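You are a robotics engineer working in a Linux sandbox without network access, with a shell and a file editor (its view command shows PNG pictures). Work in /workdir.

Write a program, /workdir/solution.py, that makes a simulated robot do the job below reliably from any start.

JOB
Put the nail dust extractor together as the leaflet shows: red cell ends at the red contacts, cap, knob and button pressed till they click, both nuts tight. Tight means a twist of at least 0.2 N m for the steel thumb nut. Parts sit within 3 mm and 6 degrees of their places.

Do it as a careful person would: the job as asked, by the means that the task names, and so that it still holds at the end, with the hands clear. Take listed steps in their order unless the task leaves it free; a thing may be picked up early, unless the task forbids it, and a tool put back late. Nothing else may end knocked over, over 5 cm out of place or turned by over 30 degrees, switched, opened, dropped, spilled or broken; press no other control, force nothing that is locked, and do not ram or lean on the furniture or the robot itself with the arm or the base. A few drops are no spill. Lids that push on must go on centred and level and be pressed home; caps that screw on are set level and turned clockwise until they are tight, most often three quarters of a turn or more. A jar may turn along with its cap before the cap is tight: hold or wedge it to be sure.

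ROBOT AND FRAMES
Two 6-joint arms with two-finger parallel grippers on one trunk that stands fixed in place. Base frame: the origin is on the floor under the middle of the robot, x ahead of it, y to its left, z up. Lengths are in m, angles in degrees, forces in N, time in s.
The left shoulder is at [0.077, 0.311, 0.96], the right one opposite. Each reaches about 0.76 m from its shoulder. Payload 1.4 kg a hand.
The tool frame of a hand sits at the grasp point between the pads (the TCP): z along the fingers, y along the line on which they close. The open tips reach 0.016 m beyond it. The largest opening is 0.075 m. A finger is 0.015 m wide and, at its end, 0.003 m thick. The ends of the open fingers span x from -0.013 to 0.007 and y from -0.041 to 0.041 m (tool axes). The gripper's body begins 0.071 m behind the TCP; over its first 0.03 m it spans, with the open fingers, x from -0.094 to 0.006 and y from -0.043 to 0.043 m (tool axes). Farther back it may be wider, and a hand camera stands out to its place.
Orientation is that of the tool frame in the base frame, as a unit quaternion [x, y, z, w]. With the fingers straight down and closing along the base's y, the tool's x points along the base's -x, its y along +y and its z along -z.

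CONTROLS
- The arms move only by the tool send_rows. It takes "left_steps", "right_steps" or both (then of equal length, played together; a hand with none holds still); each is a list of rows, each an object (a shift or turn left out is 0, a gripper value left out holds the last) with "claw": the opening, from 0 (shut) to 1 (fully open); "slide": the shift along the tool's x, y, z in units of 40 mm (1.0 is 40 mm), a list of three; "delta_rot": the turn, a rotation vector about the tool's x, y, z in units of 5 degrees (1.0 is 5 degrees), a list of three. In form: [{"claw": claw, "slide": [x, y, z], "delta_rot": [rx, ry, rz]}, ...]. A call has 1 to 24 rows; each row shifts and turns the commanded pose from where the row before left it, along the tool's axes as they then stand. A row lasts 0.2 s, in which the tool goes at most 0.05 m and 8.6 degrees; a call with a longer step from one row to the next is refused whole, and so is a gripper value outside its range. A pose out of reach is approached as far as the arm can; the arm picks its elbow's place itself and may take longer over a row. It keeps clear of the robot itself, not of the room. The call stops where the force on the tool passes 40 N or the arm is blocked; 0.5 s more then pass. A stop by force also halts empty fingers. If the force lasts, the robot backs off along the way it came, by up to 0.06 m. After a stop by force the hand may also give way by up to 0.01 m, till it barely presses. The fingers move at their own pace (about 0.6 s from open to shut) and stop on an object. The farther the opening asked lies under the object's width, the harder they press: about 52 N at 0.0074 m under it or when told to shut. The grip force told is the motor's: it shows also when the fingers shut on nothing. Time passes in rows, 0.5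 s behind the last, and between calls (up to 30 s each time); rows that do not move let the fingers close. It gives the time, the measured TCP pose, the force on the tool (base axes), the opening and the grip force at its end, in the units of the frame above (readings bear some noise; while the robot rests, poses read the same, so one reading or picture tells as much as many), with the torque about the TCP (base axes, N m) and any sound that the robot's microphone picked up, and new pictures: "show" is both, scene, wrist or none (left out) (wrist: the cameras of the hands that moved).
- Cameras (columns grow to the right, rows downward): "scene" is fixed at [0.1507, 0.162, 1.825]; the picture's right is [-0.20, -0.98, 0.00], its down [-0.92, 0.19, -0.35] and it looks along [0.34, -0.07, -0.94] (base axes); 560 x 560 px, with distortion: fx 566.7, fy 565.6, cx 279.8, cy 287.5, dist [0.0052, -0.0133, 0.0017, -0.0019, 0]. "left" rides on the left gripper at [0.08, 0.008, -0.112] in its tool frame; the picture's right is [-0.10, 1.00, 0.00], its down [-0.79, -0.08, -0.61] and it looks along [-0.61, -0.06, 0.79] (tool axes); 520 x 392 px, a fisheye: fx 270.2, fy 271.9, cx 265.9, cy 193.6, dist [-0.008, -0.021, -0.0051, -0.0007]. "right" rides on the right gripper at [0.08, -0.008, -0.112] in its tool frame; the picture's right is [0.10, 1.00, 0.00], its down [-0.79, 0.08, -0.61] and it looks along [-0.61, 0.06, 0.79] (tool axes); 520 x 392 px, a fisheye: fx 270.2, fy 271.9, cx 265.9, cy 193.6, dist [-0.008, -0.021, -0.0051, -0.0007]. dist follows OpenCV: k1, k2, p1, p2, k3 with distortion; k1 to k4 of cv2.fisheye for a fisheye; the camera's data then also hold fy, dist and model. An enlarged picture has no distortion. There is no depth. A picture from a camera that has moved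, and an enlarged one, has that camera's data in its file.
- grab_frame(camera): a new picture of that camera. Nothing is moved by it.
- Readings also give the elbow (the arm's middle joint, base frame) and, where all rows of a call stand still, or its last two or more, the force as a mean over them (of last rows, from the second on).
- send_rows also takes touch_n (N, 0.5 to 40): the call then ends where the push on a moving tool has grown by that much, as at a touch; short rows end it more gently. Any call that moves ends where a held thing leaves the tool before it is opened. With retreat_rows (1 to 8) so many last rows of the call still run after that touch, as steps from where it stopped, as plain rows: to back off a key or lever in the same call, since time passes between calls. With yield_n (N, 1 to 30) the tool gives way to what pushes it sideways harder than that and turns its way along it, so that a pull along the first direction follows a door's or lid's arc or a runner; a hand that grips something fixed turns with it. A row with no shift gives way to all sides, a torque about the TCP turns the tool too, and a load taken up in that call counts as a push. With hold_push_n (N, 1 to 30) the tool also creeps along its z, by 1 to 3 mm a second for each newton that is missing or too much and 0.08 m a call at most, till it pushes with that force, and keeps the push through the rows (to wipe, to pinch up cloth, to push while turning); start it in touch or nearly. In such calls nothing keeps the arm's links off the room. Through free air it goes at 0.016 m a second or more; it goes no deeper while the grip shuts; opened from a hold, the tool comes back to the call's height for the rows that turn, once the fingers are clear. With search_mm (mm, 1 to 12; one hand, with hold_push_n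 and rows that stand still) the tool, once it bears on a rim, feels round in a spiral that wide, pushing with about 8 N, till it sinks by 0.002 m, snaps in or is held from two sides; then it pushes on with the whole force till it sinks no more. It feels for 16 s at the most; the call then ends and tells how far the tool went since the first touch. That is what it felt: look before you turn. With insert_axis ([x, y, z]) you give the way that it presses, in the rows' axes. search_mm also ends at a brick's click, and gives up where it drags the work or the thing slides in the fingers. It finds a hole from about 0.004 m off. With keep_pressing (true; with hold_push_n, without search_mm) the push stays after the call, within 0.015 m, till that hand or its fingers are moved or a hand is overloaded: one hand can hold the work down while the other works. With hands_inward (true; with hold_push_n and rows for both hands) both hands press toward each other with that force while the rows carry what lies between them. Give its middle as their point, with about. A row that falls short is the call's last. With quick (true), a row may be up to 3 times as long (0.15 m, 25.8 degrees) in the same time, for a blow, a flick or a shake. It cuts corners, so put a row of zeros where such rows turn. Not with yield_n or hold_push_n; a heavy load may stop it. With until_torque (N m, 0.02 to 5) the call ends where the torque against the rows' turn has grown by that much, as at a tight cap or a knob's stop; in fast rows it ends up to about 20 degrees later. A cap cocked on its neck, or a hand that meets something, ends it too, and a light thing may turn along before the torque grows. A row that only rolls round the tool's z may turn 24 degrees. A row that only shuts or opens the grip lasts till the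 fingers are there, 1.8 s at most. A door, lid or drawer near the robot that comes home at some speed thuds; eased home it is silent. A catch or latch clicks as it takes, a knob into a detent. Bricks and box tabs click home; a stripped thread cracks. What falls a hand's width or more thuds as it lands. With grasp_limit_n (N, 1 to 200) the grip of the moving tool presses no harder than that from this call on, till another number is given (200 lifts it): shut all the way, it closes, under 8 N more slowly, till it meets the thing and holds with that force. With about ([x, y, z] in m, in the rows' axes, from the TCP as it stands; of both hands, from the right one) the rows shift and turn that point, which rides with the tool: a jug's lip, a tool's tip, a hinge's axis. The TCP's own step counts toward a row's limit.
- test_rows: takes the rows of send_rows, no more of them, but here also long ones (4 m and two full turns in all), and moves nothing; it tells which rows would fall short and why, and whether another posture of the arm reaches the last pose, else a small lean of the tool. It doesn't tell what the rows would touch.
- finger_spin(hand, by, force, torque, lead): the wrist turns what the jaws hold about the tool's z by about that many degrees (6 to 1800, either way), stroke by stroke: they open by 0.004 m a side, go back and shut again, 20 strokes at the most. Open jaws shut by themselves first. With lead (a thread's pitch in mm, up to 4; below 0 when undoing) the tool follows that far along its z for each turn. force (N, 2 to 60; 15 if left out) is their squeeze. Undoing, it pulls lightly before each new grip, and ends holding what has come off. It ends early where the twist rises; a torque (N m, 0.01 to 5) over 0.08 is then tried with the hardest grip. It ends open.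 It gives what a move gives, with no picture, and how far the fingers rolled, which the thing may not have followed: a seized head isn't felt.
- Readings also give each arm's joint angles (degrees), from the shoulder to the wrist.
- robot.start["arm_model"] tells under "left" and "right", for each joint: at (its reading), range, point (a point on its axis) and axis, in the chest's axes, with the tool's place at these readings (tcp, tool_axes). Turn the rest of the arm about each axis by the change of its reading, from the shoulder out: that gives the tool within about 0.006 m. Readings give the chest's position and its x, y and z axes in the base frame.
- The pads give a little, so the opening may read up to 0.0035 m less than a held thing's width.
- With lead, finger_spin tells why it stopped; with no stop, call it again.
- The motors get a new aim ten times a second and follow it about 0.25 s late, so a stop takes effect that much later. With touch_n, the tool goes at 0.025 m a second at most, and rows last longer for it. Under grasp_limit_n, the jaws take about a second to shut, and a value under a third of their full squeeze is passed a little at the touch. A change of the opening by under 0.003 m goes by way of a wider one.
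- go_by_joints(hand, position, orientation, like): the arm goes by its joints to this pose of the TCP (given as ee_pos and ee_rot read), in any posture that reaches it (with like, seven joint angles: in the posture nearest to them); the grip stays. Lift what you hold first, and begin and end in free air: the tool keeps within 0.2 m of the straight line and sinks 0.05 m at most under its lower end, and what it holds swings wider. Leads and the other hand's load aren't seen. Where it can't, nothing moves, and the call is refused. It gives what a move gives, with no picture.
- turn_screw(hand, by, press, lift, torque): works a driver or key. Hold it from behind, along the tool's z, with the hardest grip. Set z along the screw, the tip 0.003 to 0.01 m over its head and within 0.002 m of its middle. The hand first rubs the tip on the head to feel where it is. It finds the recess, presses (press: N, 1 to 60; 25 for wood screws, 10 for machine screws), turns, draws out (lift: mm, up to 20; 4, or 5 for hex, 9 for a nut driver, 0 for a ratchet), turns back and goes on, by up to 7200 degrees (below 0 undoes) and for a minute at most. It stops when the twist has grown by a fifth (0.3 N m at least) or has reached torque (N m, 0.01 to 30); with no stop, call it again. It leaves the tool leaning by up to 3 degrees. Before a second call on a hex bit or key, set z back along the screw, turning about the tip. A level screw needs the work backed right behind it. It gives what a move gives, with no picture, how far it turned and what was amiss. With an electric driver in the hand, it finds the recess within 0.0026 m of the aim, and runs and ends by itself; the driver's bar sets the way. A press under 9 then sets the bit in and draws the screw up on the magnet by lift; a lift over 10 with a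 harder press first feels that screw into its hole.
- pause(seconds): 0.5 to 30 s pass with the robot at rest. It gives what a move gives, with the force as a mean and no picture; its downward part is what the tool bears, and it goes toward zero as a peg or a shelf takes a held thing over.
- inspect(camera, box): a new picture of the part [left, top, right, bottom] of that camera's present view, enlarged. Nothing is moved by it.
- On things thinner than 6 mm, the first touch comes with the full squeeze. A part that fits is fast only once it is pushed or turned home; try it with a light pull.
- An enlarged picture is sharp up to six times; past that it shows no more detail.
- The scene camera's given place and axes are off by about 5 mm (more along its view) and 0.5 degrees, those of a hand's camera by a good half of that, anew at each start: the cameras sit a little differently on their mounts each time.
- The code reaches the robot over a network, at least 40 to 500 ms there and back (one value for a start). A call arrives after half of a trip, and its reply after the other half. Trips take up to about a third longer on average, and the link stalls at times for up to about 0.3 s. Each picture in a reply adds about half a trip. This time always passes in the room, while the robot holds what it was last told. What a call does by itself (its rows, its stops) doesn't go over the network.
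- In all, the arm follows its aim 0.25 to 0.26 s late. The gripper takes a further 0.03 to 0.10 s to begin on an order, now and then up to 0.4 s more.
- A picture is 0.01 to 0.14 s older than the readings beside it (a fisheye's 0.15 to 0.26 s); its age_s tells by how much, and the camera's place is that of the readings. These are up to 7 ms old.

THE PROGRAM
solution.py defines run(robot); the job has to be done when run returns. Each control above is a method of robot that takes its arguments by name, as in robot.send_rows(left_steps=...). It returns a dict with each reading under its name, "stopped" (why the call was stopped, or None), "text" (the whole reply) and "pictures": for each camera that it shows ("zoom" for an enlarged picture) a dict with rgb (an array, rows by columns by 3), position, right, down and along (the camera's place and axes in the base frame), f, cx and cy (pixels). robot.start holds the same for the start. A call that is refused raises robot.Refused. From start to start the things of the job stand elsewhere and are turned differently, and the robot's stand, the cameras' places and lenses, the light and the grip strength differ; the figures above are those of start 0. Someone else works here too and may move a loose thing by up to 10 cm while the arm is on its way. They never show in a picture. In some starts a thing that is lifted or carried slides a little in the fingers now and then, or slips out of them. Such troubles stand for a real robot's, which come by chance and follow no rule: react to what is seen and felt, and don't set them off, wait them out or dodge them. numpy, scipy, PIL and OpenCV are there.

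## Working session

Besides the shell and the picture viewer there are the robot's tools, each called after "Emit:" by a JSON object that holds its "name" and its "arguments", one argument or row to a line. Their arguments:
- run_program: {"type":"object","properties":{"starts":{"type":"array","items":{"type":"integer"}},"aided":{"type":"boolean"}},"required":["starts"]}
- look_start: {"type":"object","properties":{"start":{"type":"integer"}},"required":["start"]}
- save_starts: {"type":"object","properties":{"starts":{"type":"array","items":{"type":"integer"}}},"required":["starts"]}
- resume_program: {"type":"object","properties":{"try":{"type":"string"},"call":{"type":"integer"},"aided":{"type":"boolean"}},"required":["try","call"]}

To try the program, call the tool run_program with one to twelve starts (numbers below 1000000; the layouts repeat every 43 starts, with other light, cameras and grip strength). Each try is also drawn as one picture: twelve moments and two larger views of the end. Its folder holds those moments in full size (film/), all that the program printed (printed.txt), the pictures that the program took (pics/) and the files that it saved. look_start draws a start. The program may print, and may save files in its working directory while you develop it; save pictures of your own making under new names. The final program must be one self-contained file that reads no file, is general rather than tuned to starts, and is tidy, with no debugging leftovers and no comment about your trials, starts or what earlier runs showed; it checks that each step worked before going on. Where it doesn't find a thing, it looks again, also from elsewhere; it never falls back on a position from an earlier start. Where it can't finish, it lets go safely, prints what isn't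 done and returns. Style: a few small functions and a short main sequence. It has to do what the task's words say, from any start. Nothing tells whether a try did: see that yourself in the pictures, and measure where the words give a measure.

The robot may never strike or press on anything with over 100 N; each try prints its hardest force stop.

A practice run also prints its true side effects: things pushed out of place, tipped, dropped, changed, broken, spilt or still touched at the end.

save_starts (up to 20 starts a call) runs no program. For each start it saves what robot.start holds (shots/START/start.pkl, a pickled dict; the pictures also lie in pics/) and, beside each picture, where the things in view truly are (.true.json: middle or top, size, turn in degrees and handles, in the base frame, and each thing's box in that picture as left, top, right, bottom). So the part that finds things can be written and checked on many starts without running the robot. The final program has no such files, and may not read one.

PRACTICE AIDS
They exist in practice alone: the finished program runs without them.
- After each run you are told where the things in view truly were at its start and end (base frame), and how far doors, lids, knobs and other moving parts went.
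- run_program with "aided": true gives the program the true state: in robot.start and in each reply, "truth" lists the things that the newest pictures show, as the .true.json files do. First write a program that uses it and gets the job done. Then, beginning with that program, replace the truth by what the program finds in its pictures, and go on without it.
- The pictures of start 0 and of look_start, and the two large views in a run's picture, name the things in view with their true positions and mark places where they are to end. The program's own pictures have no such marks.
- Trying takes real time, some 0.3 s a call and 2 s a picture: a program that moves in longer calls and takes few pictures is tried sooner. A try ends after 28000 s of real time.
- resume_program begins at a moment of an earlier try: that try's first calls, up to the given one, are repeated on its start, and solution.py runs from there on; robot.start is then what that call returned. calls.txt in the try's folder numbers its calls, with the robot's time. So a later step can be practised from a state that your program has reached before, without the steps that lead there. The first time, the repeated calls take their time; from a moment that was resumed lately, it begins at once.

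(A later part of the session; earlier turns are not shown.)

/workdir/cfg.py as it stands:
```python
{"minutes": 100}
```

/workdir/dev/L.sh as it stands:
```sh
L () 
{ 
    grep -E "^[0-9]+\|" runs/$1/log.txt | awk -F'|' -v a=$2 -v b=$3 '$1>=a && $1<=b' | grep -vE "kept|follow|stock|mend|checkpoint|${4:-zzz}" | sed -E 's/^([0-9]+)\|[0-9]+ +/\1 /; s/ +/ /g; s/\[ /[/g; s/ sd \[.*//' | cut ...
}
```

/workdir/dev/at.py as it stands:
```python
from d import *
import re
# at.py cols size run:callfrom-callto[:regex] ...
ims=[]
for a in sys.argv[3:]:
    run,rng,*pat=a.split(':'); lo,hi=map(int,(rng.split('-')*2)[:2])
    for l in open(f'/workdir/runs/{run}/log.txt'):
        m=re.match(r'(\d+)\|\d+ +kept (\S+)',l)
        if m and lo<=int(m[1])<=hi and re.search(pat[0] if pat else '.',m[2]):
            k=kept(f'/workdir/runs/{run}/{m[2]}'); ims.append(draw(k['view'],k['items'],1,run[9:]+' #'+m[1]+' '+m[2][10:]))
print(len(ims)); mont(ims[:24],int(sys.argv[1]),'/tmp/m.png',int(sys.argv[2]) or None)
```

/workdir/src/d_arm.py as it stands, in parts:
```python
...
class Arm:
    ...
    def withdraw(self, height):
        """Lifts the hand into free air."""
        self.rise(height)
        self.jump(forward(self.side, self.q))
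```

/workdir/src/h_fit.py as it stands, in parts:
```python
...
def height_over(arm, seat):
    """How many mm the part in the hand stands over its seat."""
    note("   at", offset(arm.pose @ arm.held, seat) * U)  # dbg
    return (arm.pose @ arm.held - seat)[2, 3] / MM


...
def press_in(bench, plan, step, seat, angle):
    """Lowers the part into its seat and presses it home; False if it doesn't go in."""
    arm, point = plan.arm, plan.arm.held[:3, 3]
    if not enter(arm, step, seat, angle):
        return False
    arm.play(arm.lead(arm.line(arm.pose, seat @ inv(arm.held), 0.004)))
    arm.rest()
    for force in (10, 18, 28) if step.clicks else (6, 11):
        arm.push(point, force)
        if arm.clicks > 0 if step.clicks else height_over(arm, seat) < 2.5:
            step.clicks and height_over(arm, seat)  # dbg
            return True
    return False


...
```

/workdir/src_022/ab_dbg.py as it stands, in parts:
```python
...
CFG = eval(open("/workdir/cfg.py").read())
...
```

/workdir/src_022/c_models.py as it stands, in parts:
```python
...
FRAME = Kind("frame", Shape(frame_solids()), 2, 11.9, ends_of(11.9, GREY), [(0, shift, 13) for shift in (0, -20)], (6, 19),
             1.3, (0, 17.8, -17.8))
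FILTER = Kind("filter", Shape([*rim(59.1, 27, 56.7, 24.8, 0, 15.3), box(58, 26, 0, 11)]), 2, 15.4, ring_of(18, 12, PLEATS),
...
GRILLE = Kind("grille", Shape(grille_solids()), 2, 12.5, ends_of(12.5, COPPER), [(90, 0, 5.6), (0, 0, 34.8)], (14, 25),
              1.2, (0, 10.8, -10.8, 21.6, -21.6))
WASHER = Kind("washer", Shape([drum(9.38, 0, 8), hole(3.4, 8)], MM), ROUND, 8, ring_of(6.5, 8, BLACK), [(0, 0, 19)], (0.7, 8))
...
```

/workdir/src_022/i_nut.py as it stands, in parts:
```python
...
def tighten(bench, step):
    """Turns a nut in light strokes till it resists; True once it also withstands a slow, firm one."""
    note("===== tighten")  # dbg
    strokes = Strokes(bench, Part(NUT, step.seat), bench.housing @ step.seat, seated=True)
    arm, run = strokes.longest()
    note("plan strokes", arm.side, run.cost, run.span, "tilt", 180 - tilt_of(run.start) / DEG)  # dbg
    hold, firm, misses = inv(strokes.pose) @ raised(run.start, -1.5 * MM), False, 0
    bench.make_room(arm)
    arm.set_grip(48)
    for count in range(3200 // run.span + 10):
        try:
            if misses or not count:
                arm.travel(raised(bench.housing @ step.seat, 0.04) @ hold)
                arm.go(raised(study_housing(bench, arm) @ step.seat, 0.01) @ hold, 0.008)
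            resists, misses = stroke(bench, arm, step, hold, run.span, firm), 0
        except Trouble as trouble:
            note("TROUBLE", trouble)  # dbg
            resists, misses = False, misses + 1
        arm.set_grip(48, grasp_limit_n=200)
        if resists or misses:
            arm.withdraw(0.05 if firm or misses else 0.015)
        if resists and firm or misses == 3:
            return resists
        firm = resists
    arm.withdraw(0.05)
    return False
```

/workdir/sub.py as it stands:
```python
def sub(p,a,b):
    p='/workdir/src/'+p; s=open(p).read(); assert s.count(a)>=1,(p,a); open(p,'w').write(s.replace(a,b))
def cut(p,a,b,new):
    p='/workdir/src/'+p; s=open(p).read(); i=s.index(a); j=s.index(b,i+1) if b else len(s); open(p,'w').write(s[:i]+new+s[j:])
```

View /tmp/m.png

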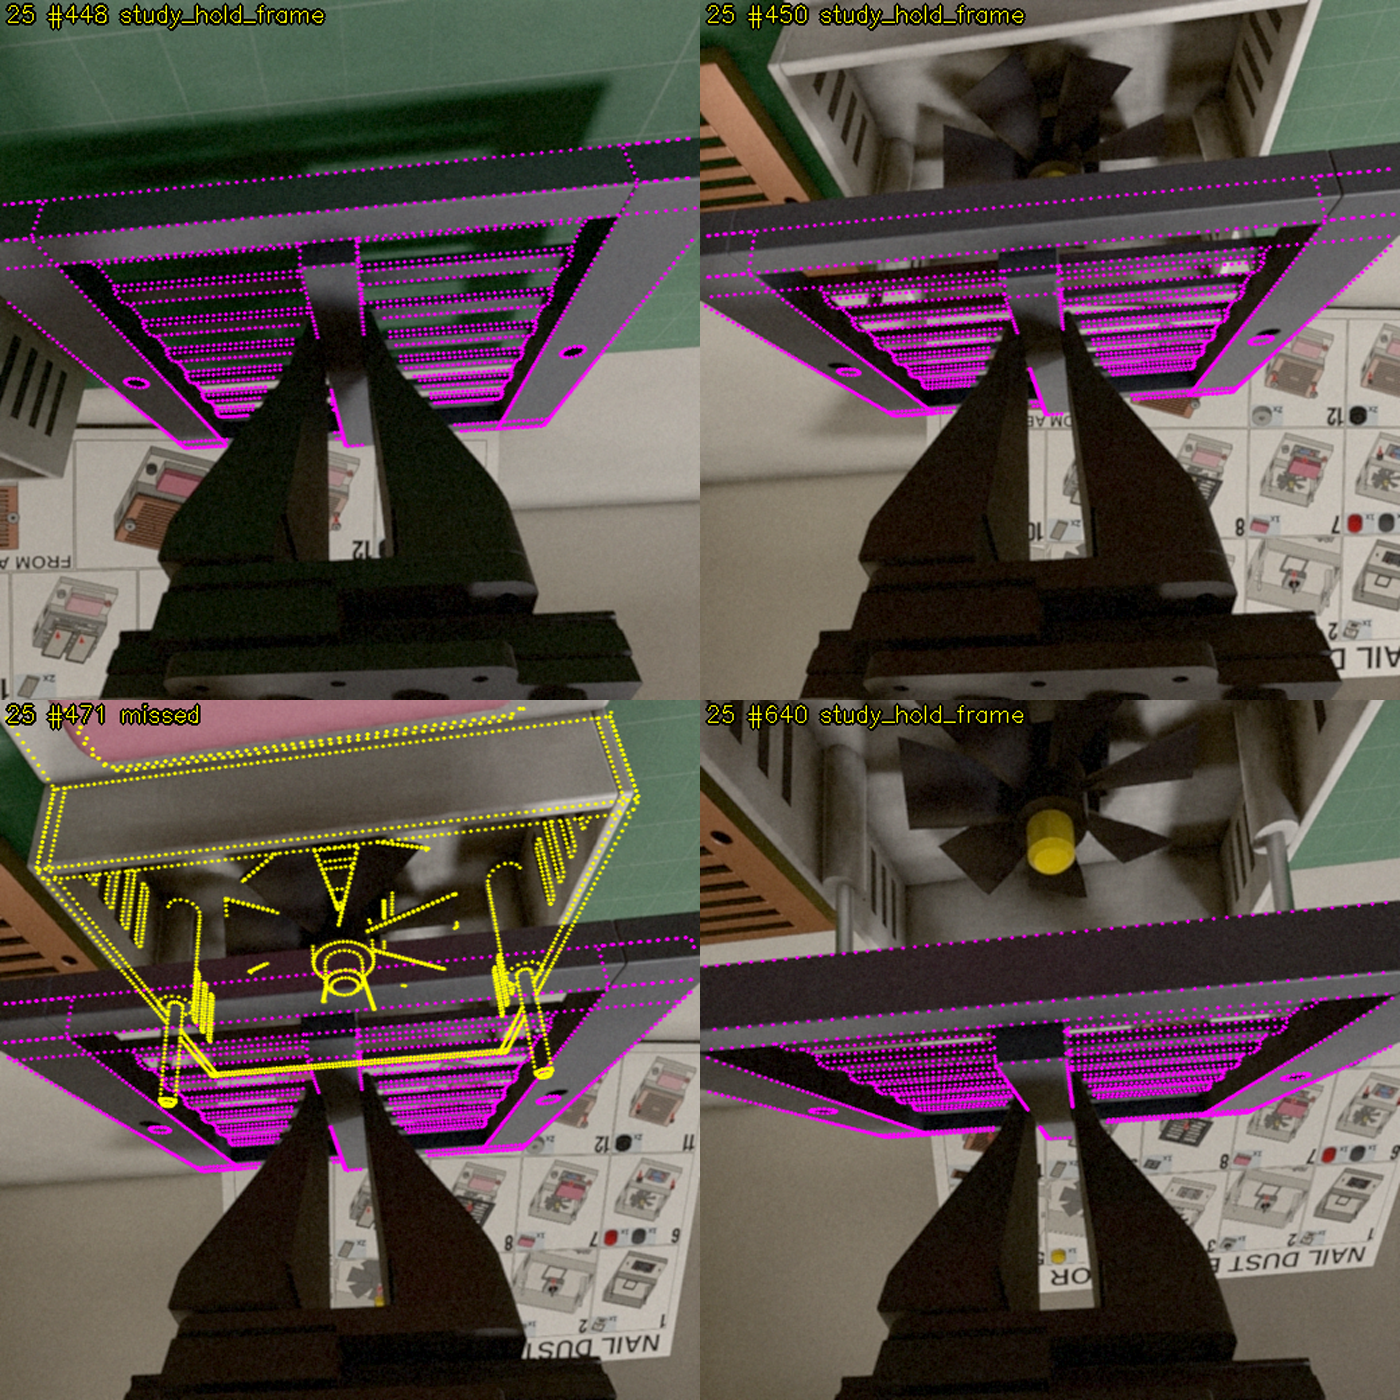

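```bash
cd /workdir; cat > /tmp/e.py <<'E'
from sub import sub, cut
sub('c_models.py', "1.3, (0, 17.8, -17.8))", "1.3, (0, 6.5, -6.5, 17.8, -17.8))")
sub('c_models.py', "1.2, (0, 10.8, -10.8, 21.6, -21.6))", "1.2, (0, 5.4, -5.4, 10.8, -10.8, 21.6, -21.6))")
E
PYTHONPATH=. python /tmp/e.py; . dev/L.sh; grep -nE "===== washer|plan washer|TROUBLE" runs/024_start26/log.txt | cut -c1-150;  W=110 L 024_start26 660 730 "sink|push" | grep -v "TRUTH [^r]" | head -70
```

```text
813:556|85 TROUBLE the right arm was stopped: stopped in row 10 (right hand): the held thing left the tool; the commanded pose is now the measured one
873:604|89 ===== washer
875:604|89 plan washer left seat cost 1.20 tilt 5.00 19 43 24 [ 22.  37. 108.  29.  -2.  -3.] [-29.  50.  63.  63.  -1.   1.]
1196:795|102 TROUBLE the washer does not go in
1207:809|102 plan washer left seat cost 1.27 tilt 5.00 19 43 24 [ 21.  40. 104.  32.  -1.  -2.] [-30.  49.  64.  63.  -4. -27.]
1266:849|104 ===== washer
1268:849|105 plan washer left seat cost 2.78 tilt 20.00 19 35 24 [-61.  27. 129.   0.   2. -29.] [-42.  57.  51.  53.  -2.  -0.]
1272:852|106 plan washer left seat cost 3.33 tilt 20.00 19 29 24 [-55.  29. 121.  12.  -7. -15.] [-42.  57.  51.  53.  -2.  -0.]
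661 TRUTH rubber washer (0.449, 0.082, 0.858) 36.00 0 
662 seat 0.58 [0.04 -0.06 0.53 0.26 -0.12 -0.1 ]
662 guide 0.74 [-0.89 0.78 -0.01 -0. -0. 0.39]
664 at [-1.11 0.77 21.53 0.55 -0.49 -0.02]
666 at [-1.36 0.34 21.49 0.54 -0.54 -0.06]
668 at [-1.13 0.93 21.3 0.56 -0.52 -0.01]
669 TRUTH rubber washer (0.447, 0.083, 0.854) 36.00 0 
669 at [-1.13 0.93 21.3 0.56 -0.52 -0.01]
671 TRUTH rubber washer (0.447, 0.083, 0.868) 36.00 0 
671 study_hold washer 0.58 [-0.21 0.12 0.35 -0.4 0.13 0.12] shown 0.63
672 housing left 0.61 [0.31 -0.69 0.23 -0.1 -0.03 0.02]
674 TRUTH rubber washer (0.451, 0.079, 0.861) 36.00 0 
675 seat 0.59 [-0.22 -0.06 0.45 0.26 -0.17 -0.17]
675 guide 0.64 [-0.61 0.63 -0. -0. -0. 0.29]
681 TRUTH rubber washer (0.45, 0.081, 0.86) 36.00 0 
682 seat 0.58 [-0.4 0.11 0.18 0.18 -0.1 -0.07]
682 guide 0.71 [-0.75 0.64 -0. -0. -0. 0.33]
684 TRUTH rubber washer (0.451, 0.08, 0.86) 36.00 0 
685 seat 0.59 [-0.52 0.12 0.43 0.31 -0.13 -0.17]
685 guide 0.74 [-0.85 0.82 -0.01 -0. -0. 0.39]
689 at [-0.05 -0.57 17.17 0.72 0.31 -0.03]
689 at [-0.05 -0.57 17.17 0.72 0.31 -0.03]
689 at [-0.05 -0.57 17.17 0.72 0.31 -0.03]
693 at [-0.34 -1. 4.22 -0.02 -0.61 -0.54]
695 at [-0.12 -0.96 4.23 -0.11 -0.71 -0.52]
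696 TRUTH rubber washer (0.448, 0.081, 0.837) 35.00 0 
696 at [-0.12 -0.96 4.23 -0.11 -0.71 -0.52]
698 TRUTH rubber washer (0.448, 0.081, 0.869) 35.00 0 
698 study_hold washer 0.59 [-0.55 0.58 1.07 0.29 -0.29 0.01] shown 0.63
699 housing left 0.63 [-0.49 -0.19 0.07 -0.03 0.02 -0.06]
701 TRUTH rubber washer (0.447, 0.079, 0.86) 34.00 1 
702 seat 0.59 [0.86 0.89 1.06 0.3 -0.25 0.14]
702 guide 0.73 [-0.85 0.94 -0.01 -0. -0. 0.41]
705 TRUTH rubber washer (0.449, 0.083, 0.86) 34.00 1 
706 seat 0.59 [0.03 -0.01 0.6 0.26 -0.16 -0.07]
706 guide 0.73 [-0.87 0.91 -0.01 -0. -0. 0.41]
708 TRUTH rubber washer (0.448, 0.082, 0.86) 34.00 0 
709 seat 0.60 [0.41 -0.21 0.62 0.25 -0.2 -0.09]
709 guide 0.73 [-0.81 0.83 -0.01 -0. -0. 0.38]
714 at [-1.89 1.19 21.62 0.78 -0.64 -0.11]
716 at [-1.97 1.01 21.7 0.77 -0.67 -0.19]
718 at [-2.08 1.04 21.57 0.78 -0.66 -0.12]
719 TRUTH rubber washer (0.447, 0.083, 0.854) 34.00 1 
719 at [-2.08 1.04 21.57 0.78 -0.66 -0.12]
721 TRUTH rubber washer (0.447, 0.083, 0.869) 34.00 1 
721 study_hold washer 0.58 [-0.45 0.18 0.5 -0.12 0.59 0.01] shown 0.61
722 housing left 0.64 [-0.1 -0.26 0.03 -0.05 -0.01 -0.03]
724 TRUTH rubber washer (0.451, 0.078, 0.86) 34.00 1 
725 seat 0.59 [0.11 0.41 0.55 0.39 -0.21 -0.08]
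725 guide 0.63 [-0.5 0.66 -0. -0. -0. 0.26]
727 TRUTH rubber washer (0.452, 0.079, 0.86) 34.00 1 
728 seat 0.59 [0.11 0.42 0.87 0.37 -0.13 -0.15]
728 guide 0.68 [-0.8 0.81 -0. -0. -0. 0.37]
730 at [1.88 -2.47 21.11 0.2 -0.15 -0.09]
```

```bash
cd /workdir; . dev/L.sh; W=110 L 024_start26 590 606 "sink|push" | head -30;  W=110 L 024_start26 825 850 "sink" | head -50; tail -40 runs/024_start26/printed.txt | cut -c1-200 | head -5; cd dev; python at.py 3 520 024_start26:690-700:missed 024_start26:600-604:check_seat 024_start26:846-849:check_seat
```

```text
590 seat 0.54 [0.05 -0.05 1.03 -0.02 -0.23 -0.14]
592 at [-1.03 0.25 32.33 0.07 0.27 0.16]
594 at [-0.77 -0.23 19.73 -0.49 0.65 0.24]
594 at [-0.77 -0.23 19.73 -0.49 0.65 0.24]
598 at [-0.08 -0.04 -1.94 -0.16 0.21 -0.2 ]
603 TRUTH copper grille (0.449, 0.007, 0.828) -90.00 0 
603 housing right 0.61 [-0.23 0.46 -0.02 0.05 -0.01 -0.11]
604 check_seat grille 0.68 [-0.19 -0.53 -0.05 -0. 0.07 -0.32] shown 0.42
604 check_seat grille 0.69 [-0.18 0.13 -0.05 -0.37 0.72 -0.04] shown 0.41
604 rise 1.51 0.68 0.69
604 ===== washer
604 plan washer left seat cost 1.20 tilt 5.00 19 43 24 [22. 37. 108. 29. -2. -3.] [-29. 50. 63. 63. -1. 1.]
825 TRUTH rubber washer (0.448, 0.08, 0.879) 7.00 1 
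825 study_hold washer 0.65 [-0.29 0.78 1.07 0.54 0.17 -0. ] shown 0.67
826 housing left 0.57 [1.24 0.87 -0.46 0.04 -0.14 0.04]
828 TRUTH rubber washer (0.451, 0.081, 0.862) 7.00 1 
829 seat 0.57 [-0.03 0.01 0.87 0.23 -0.14 0.04]
829 guide 0.72 [-0.39 1.2 -0.01 -0. 0. 0.32]
834 TRUTH rubber washer (0.45, 0.082, 0.862) 7.00 0 
835 seat 0.57 [-0.59 -0.62 0.75 0.25 -0.1 -0.02]
835 guide 0.69 [-0.39 1.13 -0.01 -0. 0. 0.31]
837 at [-0.08 0.5 21.29 -0.09 0.25 -0.02]
838 push 6 [-0.9 -0.48 -11.46 0.1 0.72 -0.02] [1.9, -0.1, 3.9]
839 at [-0.55 -0.1 9.67 -0. 0.87 -0.04]
839 at [-0.55 -0.1 9.67 -0. 0.87 -0.04]
842 push 6 [-1.19 0.74 -3.97 0.17 0.49 0.02] [3.9, -1.9, 8.6]
843 at [-0.57 -0.99 -0.01 0.23 0.22 0.32]
848 TRUTH rubber washer (0.448, 0.082, 0.832) 8.00 0 
848 housing left 0.60 [0.24 0.2 -0. -0.04 -0.02 -0. ]
849 check_seat washer 0.67 [-0.35 0.48 0.06 -0.01 -0. -0. ] shown 0.50
849 check_seat washer 0.73 [-0.38 0.99 1.91 0.22 -0.12 0. ] shown 0.54
849 rise 2.22 0.67 0.73
849 ===== washer
849 plan washer left seat cost 2.78 tilt 20.00 19 35 24 [-61. 27. 129. 0. 2. -29.] [-42. 57. 51. 53. -2. -0.]
The extractor is put together.
5
```

View /tmp/m.png

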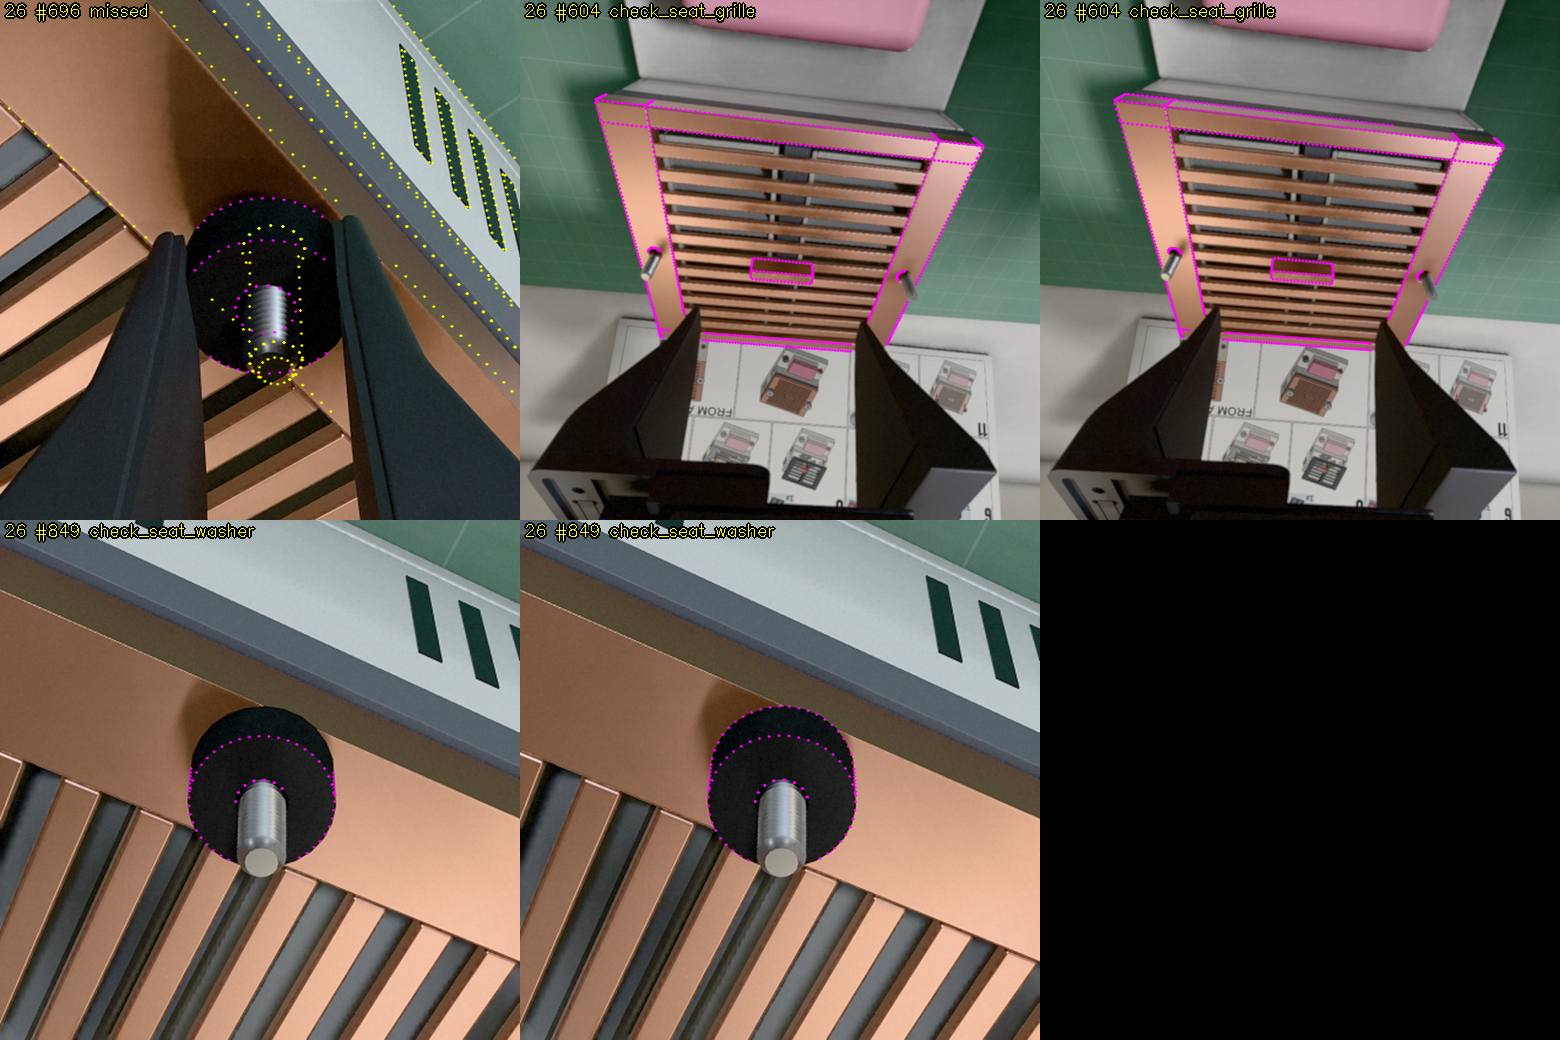

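```bash
cd /workdir; cat > /tmp/e.py <<'E'
from sub import sub, cut
sub('h_fit.py', """            step.clicks and height_over(arm, seat)  # dbg
            return True
    return False
""", """            step.clicks and height_over(arm, seat)  # dbg
            return True
    return not step.clicks and height_over(arm, seat) < min(step.entry / 3, 7)  # it slides the rest when let go
""")
E
PYTHONPATH=. python /tmp/e.py; . dev/L.sh; W=170 L 024_start30 590 606 "TRUTH" | head -24; echo; W=170 L 024_start27 358 372 "TRUTH" | head -20; echo;  grep -nE "TROUBLE" runs/024_start23/log.txt | cut -c1-150; grep -hE "TROUBLE" runs/024_start*/log.txt | sed -E 's/^[0-9|]+ //' | cut -c1-90 | sort | uniq -c
```

```text
592 seat 0.58 [0.22 0.83 -0.89 -0.62 0.08 -0.04]
592 guide 0.51 [-0.13 -0.87 0.01 0. -0. -0.12]
595 seat 0.58 [0.6 0.74 -1.08 -0.61 0.06 -0.08]
595 guide 0.50 [0.03 -0.96 0.01 0. -0. -0.17]
596 sink 1.56 [-0. 1.49 0.07 -0.03 -0. 0. ]
597 at [-1.12 0.84 18.46 0.85 0.21 0.01]
597 at [-1.12 0.84 18.46 0.85 0.21 0.01]
597 at [-1.12 0.84 18.46 0.85 0.21 0.01]
600 push 6 [-0.79 -0.28 -1.3 0.15 0.14 -0.04] [4.9, -2.8, 8.8]
601 at [0.15 0.15 5.14 0.24 -0.01 -0.28]
602 left STOP stopped in row 8 (left hand): the force on the tool passed its limit at 40 N (the readings are from after the stop); the commanded pose is now the measured 
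602 TROUBLE the left arm was stopped: stopped in row 8 (left hand): the force on the tool passed its limit at 40 N (the readings are from after the stop); the commanded p

362 housing left 0.50 [-0.5 0.3 -0.15 0.05 0.02 -0.08]
363 check_seat button 0.70 [0.06 -0.25 0. 0.01 0.01 0. ] shown 0.95
363 check_seat button 0.70 [-0.08 0.04 0.04 0.15 0.37 0. ] shown 0.95
363 rise 0.13 0.70 0.70
363 ===== wrist rest
363 plan wrist rest right seat cost 5.64 tilt 0.00 56 75 72 [5. 9. 148. 19. 3. 1.] [59. 61. 51. 63. 0. 34.]
367 relocated wrist rest 0.66 [0.15 1.62 3.97 0.58 -4.19 -0.31] z 752.13 tilt 5.56
368 TEXT right hand out of reach, approached as far as the arm can: row 4 (row 4: the arm would meet the robot's body; short by 0.009 m and 1.0 degrees)
368 TROUBLE the right arm was stopped: out of reach
372 plan wrist rest right rest cost 4.24 tilt 15.00 56 75 72 [5. 20. 133. 33. 4. 2.] [41. 41. 99. 45. -11. 52.]

572:403|59 TROUBLE the wrist rest does not sit well in the fingers
820:585|83 TROUBLE the left arm was stopped: stopped in row 9 (left hand): the held thing left the tool; the commanded pose is now the measured one
      1 TROUBLE the fingers have missed the wrist rest
      1 TROUBLE the frame does not go in
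     11 TROUBLE the hand does not get to its place
      1 TROUBLE the left arm was stopped: stopped in row 8 (left hand): the force on the tool pass
      1 TROUBLE the left arm was stopped: stopped in row 9 (left hand): the held thing left the to
      5 TROUBLE the right arm was stopped: out of reach
      1 TROUBLE the right arm was stopped: stopped in row 10 (right hand): the held thing left the
      1 TROUBLE the washer does not go in
      1 TROUBLE the wrist rest does not sit well in the fingers
```

```bash
cd /workdir; export OPENBLAS_NUM_THREADS=1; python build.py; cd dev; (timeout 200 python mock.py 41 2>&1 | tail -12) & (timeout 200 python mock.py 33 2>&1 | tail -12); wait; cat ../src/ab_dbg.py | head -70
```

```text
2210 lines
747|20 DONE 1341.80
The extractor is put together.
33 sim 1342 s 748 calls, cpu 20
675|70 DONE 1203.00
The extractor is put together.
41 sim 1203 s 676 calls, cpu 70
import sys, time, pickle, os
np.set_printoptions(precision=2, suppress=True, linewidth=200)
U = np.array([1e3] * 3 + [1 / DEG] * 3)
LOG = {}
def note(*a):
    if LOG.get("robot") is None: return
    if "f" not in LOG: LOG["f"] = open("log.txt", "w", buffering=1)
    print("%d|%.0f" % (LOG["robot"]._n - 1, time.process_time()), *[("%.2f" % x if isinstance(x, (float, np.floating)) else x) for x in a], file=LOG["f"])
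def keep(tag, view, items=(), **more):
    if LOG.get("robot") is None: return
    os.makedirs("views", exist_ok=True); LOG["n"] = LOG.get("n", 0) + 1
    name = "views/%03d_%s" % (LOG["n"], tag.replace(" ", "_"))
    cv2.imwrite(name + ".png", view.rgb[:, :, ::-1])
    ident = lambda s: getattr(s, "tag", None)
    pickle.dump(dict(f=view.f, c=view.centre, pose=view.pose, blockers=[(ident(s), T) for s, T in view.blockers], items=[(ident(s), T) for s, T in items], **more), open(name + ".pkl", "wb"))
    note("  kept", name)
T0 = time.time()
CFG = eval(open("/workdir/cfg.py").read())
def start_number(): return int(os.getcwd().split("start")[-1])
def wanted(step):
    names = CFG.get(start_number())
    return names is None or step.kind.name in names
def tell(r):
    for t in r.get("truth") or []:
        key = (t["name"], tuple(t["centre"]), t["yaw"], t["tilt"])
        if key not in LOG.setdefault("told", set()):
            LOG["told"].add(key); note("TRUTH", *key, {k: v for k, v in t.items() if k not in ("name", "centre", "yaw", "tilt", "size", "box", "foot_top_z")} or "")
def trace(arm, r):
    if LOG.get("robot") is None: return
    if time.time() - T0 > 60 * CFG["minutes"]: note("GIVEN UP wall clock", r["time_s"]); raise SystemExit
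    for line in r["text"].split("\n"):
        if not line.startswith(("time_s", "left_", "right_", "chest", "stop", "left joints", "right joints", "truth")) and line.strip(): note("TEXT", line[:300])
    if "t" not in LOG: LOG["t"] = open("trace.pkl", "wb")
    pickle.dump(dict(n=LOG["robot"]._n - 1, side=arm.side, aim=arm.aim, q=arm.q, r={k: v for k, v in r.items() if k not in ("pictures", "truth")}), LOG["t"]); LOG["t"].flush()
class Pk(pickle.Pickler):
    def persistent_id(self, o):
        if o is LOG["robot"]: return ("robot", 0)
        if isinstance(o, Kind): return ("kind", KINDS.index(o))
        if isinstance(o, Step): return ("step", STEPS.index(o))
        if isinstance(o, type) and o.__module__ == Pk.__module__: return ("cls", o.__name__)
class Uk(pickle.Unpickler):
    def persistent_load(self, p): return LOG["robot"] if p[0] == "robot" else KINDS[p[1]] if p[0] == "kind" else STEPS[p[1]] if p[0] == "step" else globals()[p[1]]
def checkpoint(bench, step, **more):
    if LOG.get("robot") is None: return
    n = LOG["robot"]._n - 1 + LOG.get("base", 0); os.makedirs("ck", exist_ok=True)
    try:
        with open("ck/%d.pkl" % n, "wb") as f: Pk(f).dump(dict(bench=bench, step=step, **more))
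    except Exception as e: note("no checkpoint", e)
    note("checkpoint", n)
def resumed(robot):
    if robot.start["time_s"] < 1: return None
    import glob
    for f in sorted(glob.glob("/workdir/runs/*_start%s/ck/*.pkl" % os.getcwd().split("start")[-1]), reverse=True):
        d = Uk(open(f, "rb")).load()
        if abs(max(a.reading["time_s"] for a in d["bench"].arms.values()) - robot.start["time_s"]) < 0.6:
            note("resumed", f, robot._n); LOG["more"] = d; return d["bench"]
    raise RuntimeError("no checkpoint at %s" % robot.start["time_s"])
def truths(robot, names=None):
    r = robot.grab_frame(camera="scene")
    for t in r.get("truth") or []:
        if names is None or any(n in t["name"] for n in names): note("TRUTH", t["name"], t.get("centre"), t.get("yaw"), t.get("tilt"), t.get("foot_top_z"))
```

```bash
cd /workdir; cat > /tmp/e.py <<'E'
from sub import sub, cut
sub('i_nut.py', """        firm = resists
""", """        firm = resists
        if count + 1 >= CFG.get("strokes", 999): arm.withdraw(0.05); return True  # dbg
""")
E
PYTHONPATH=. python /tmp/e.py; python build.py; echo '{"minutes": 66, "strokes": 3}' > cfg.py; cp -r src src_023
```

```text
2211 lines
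```

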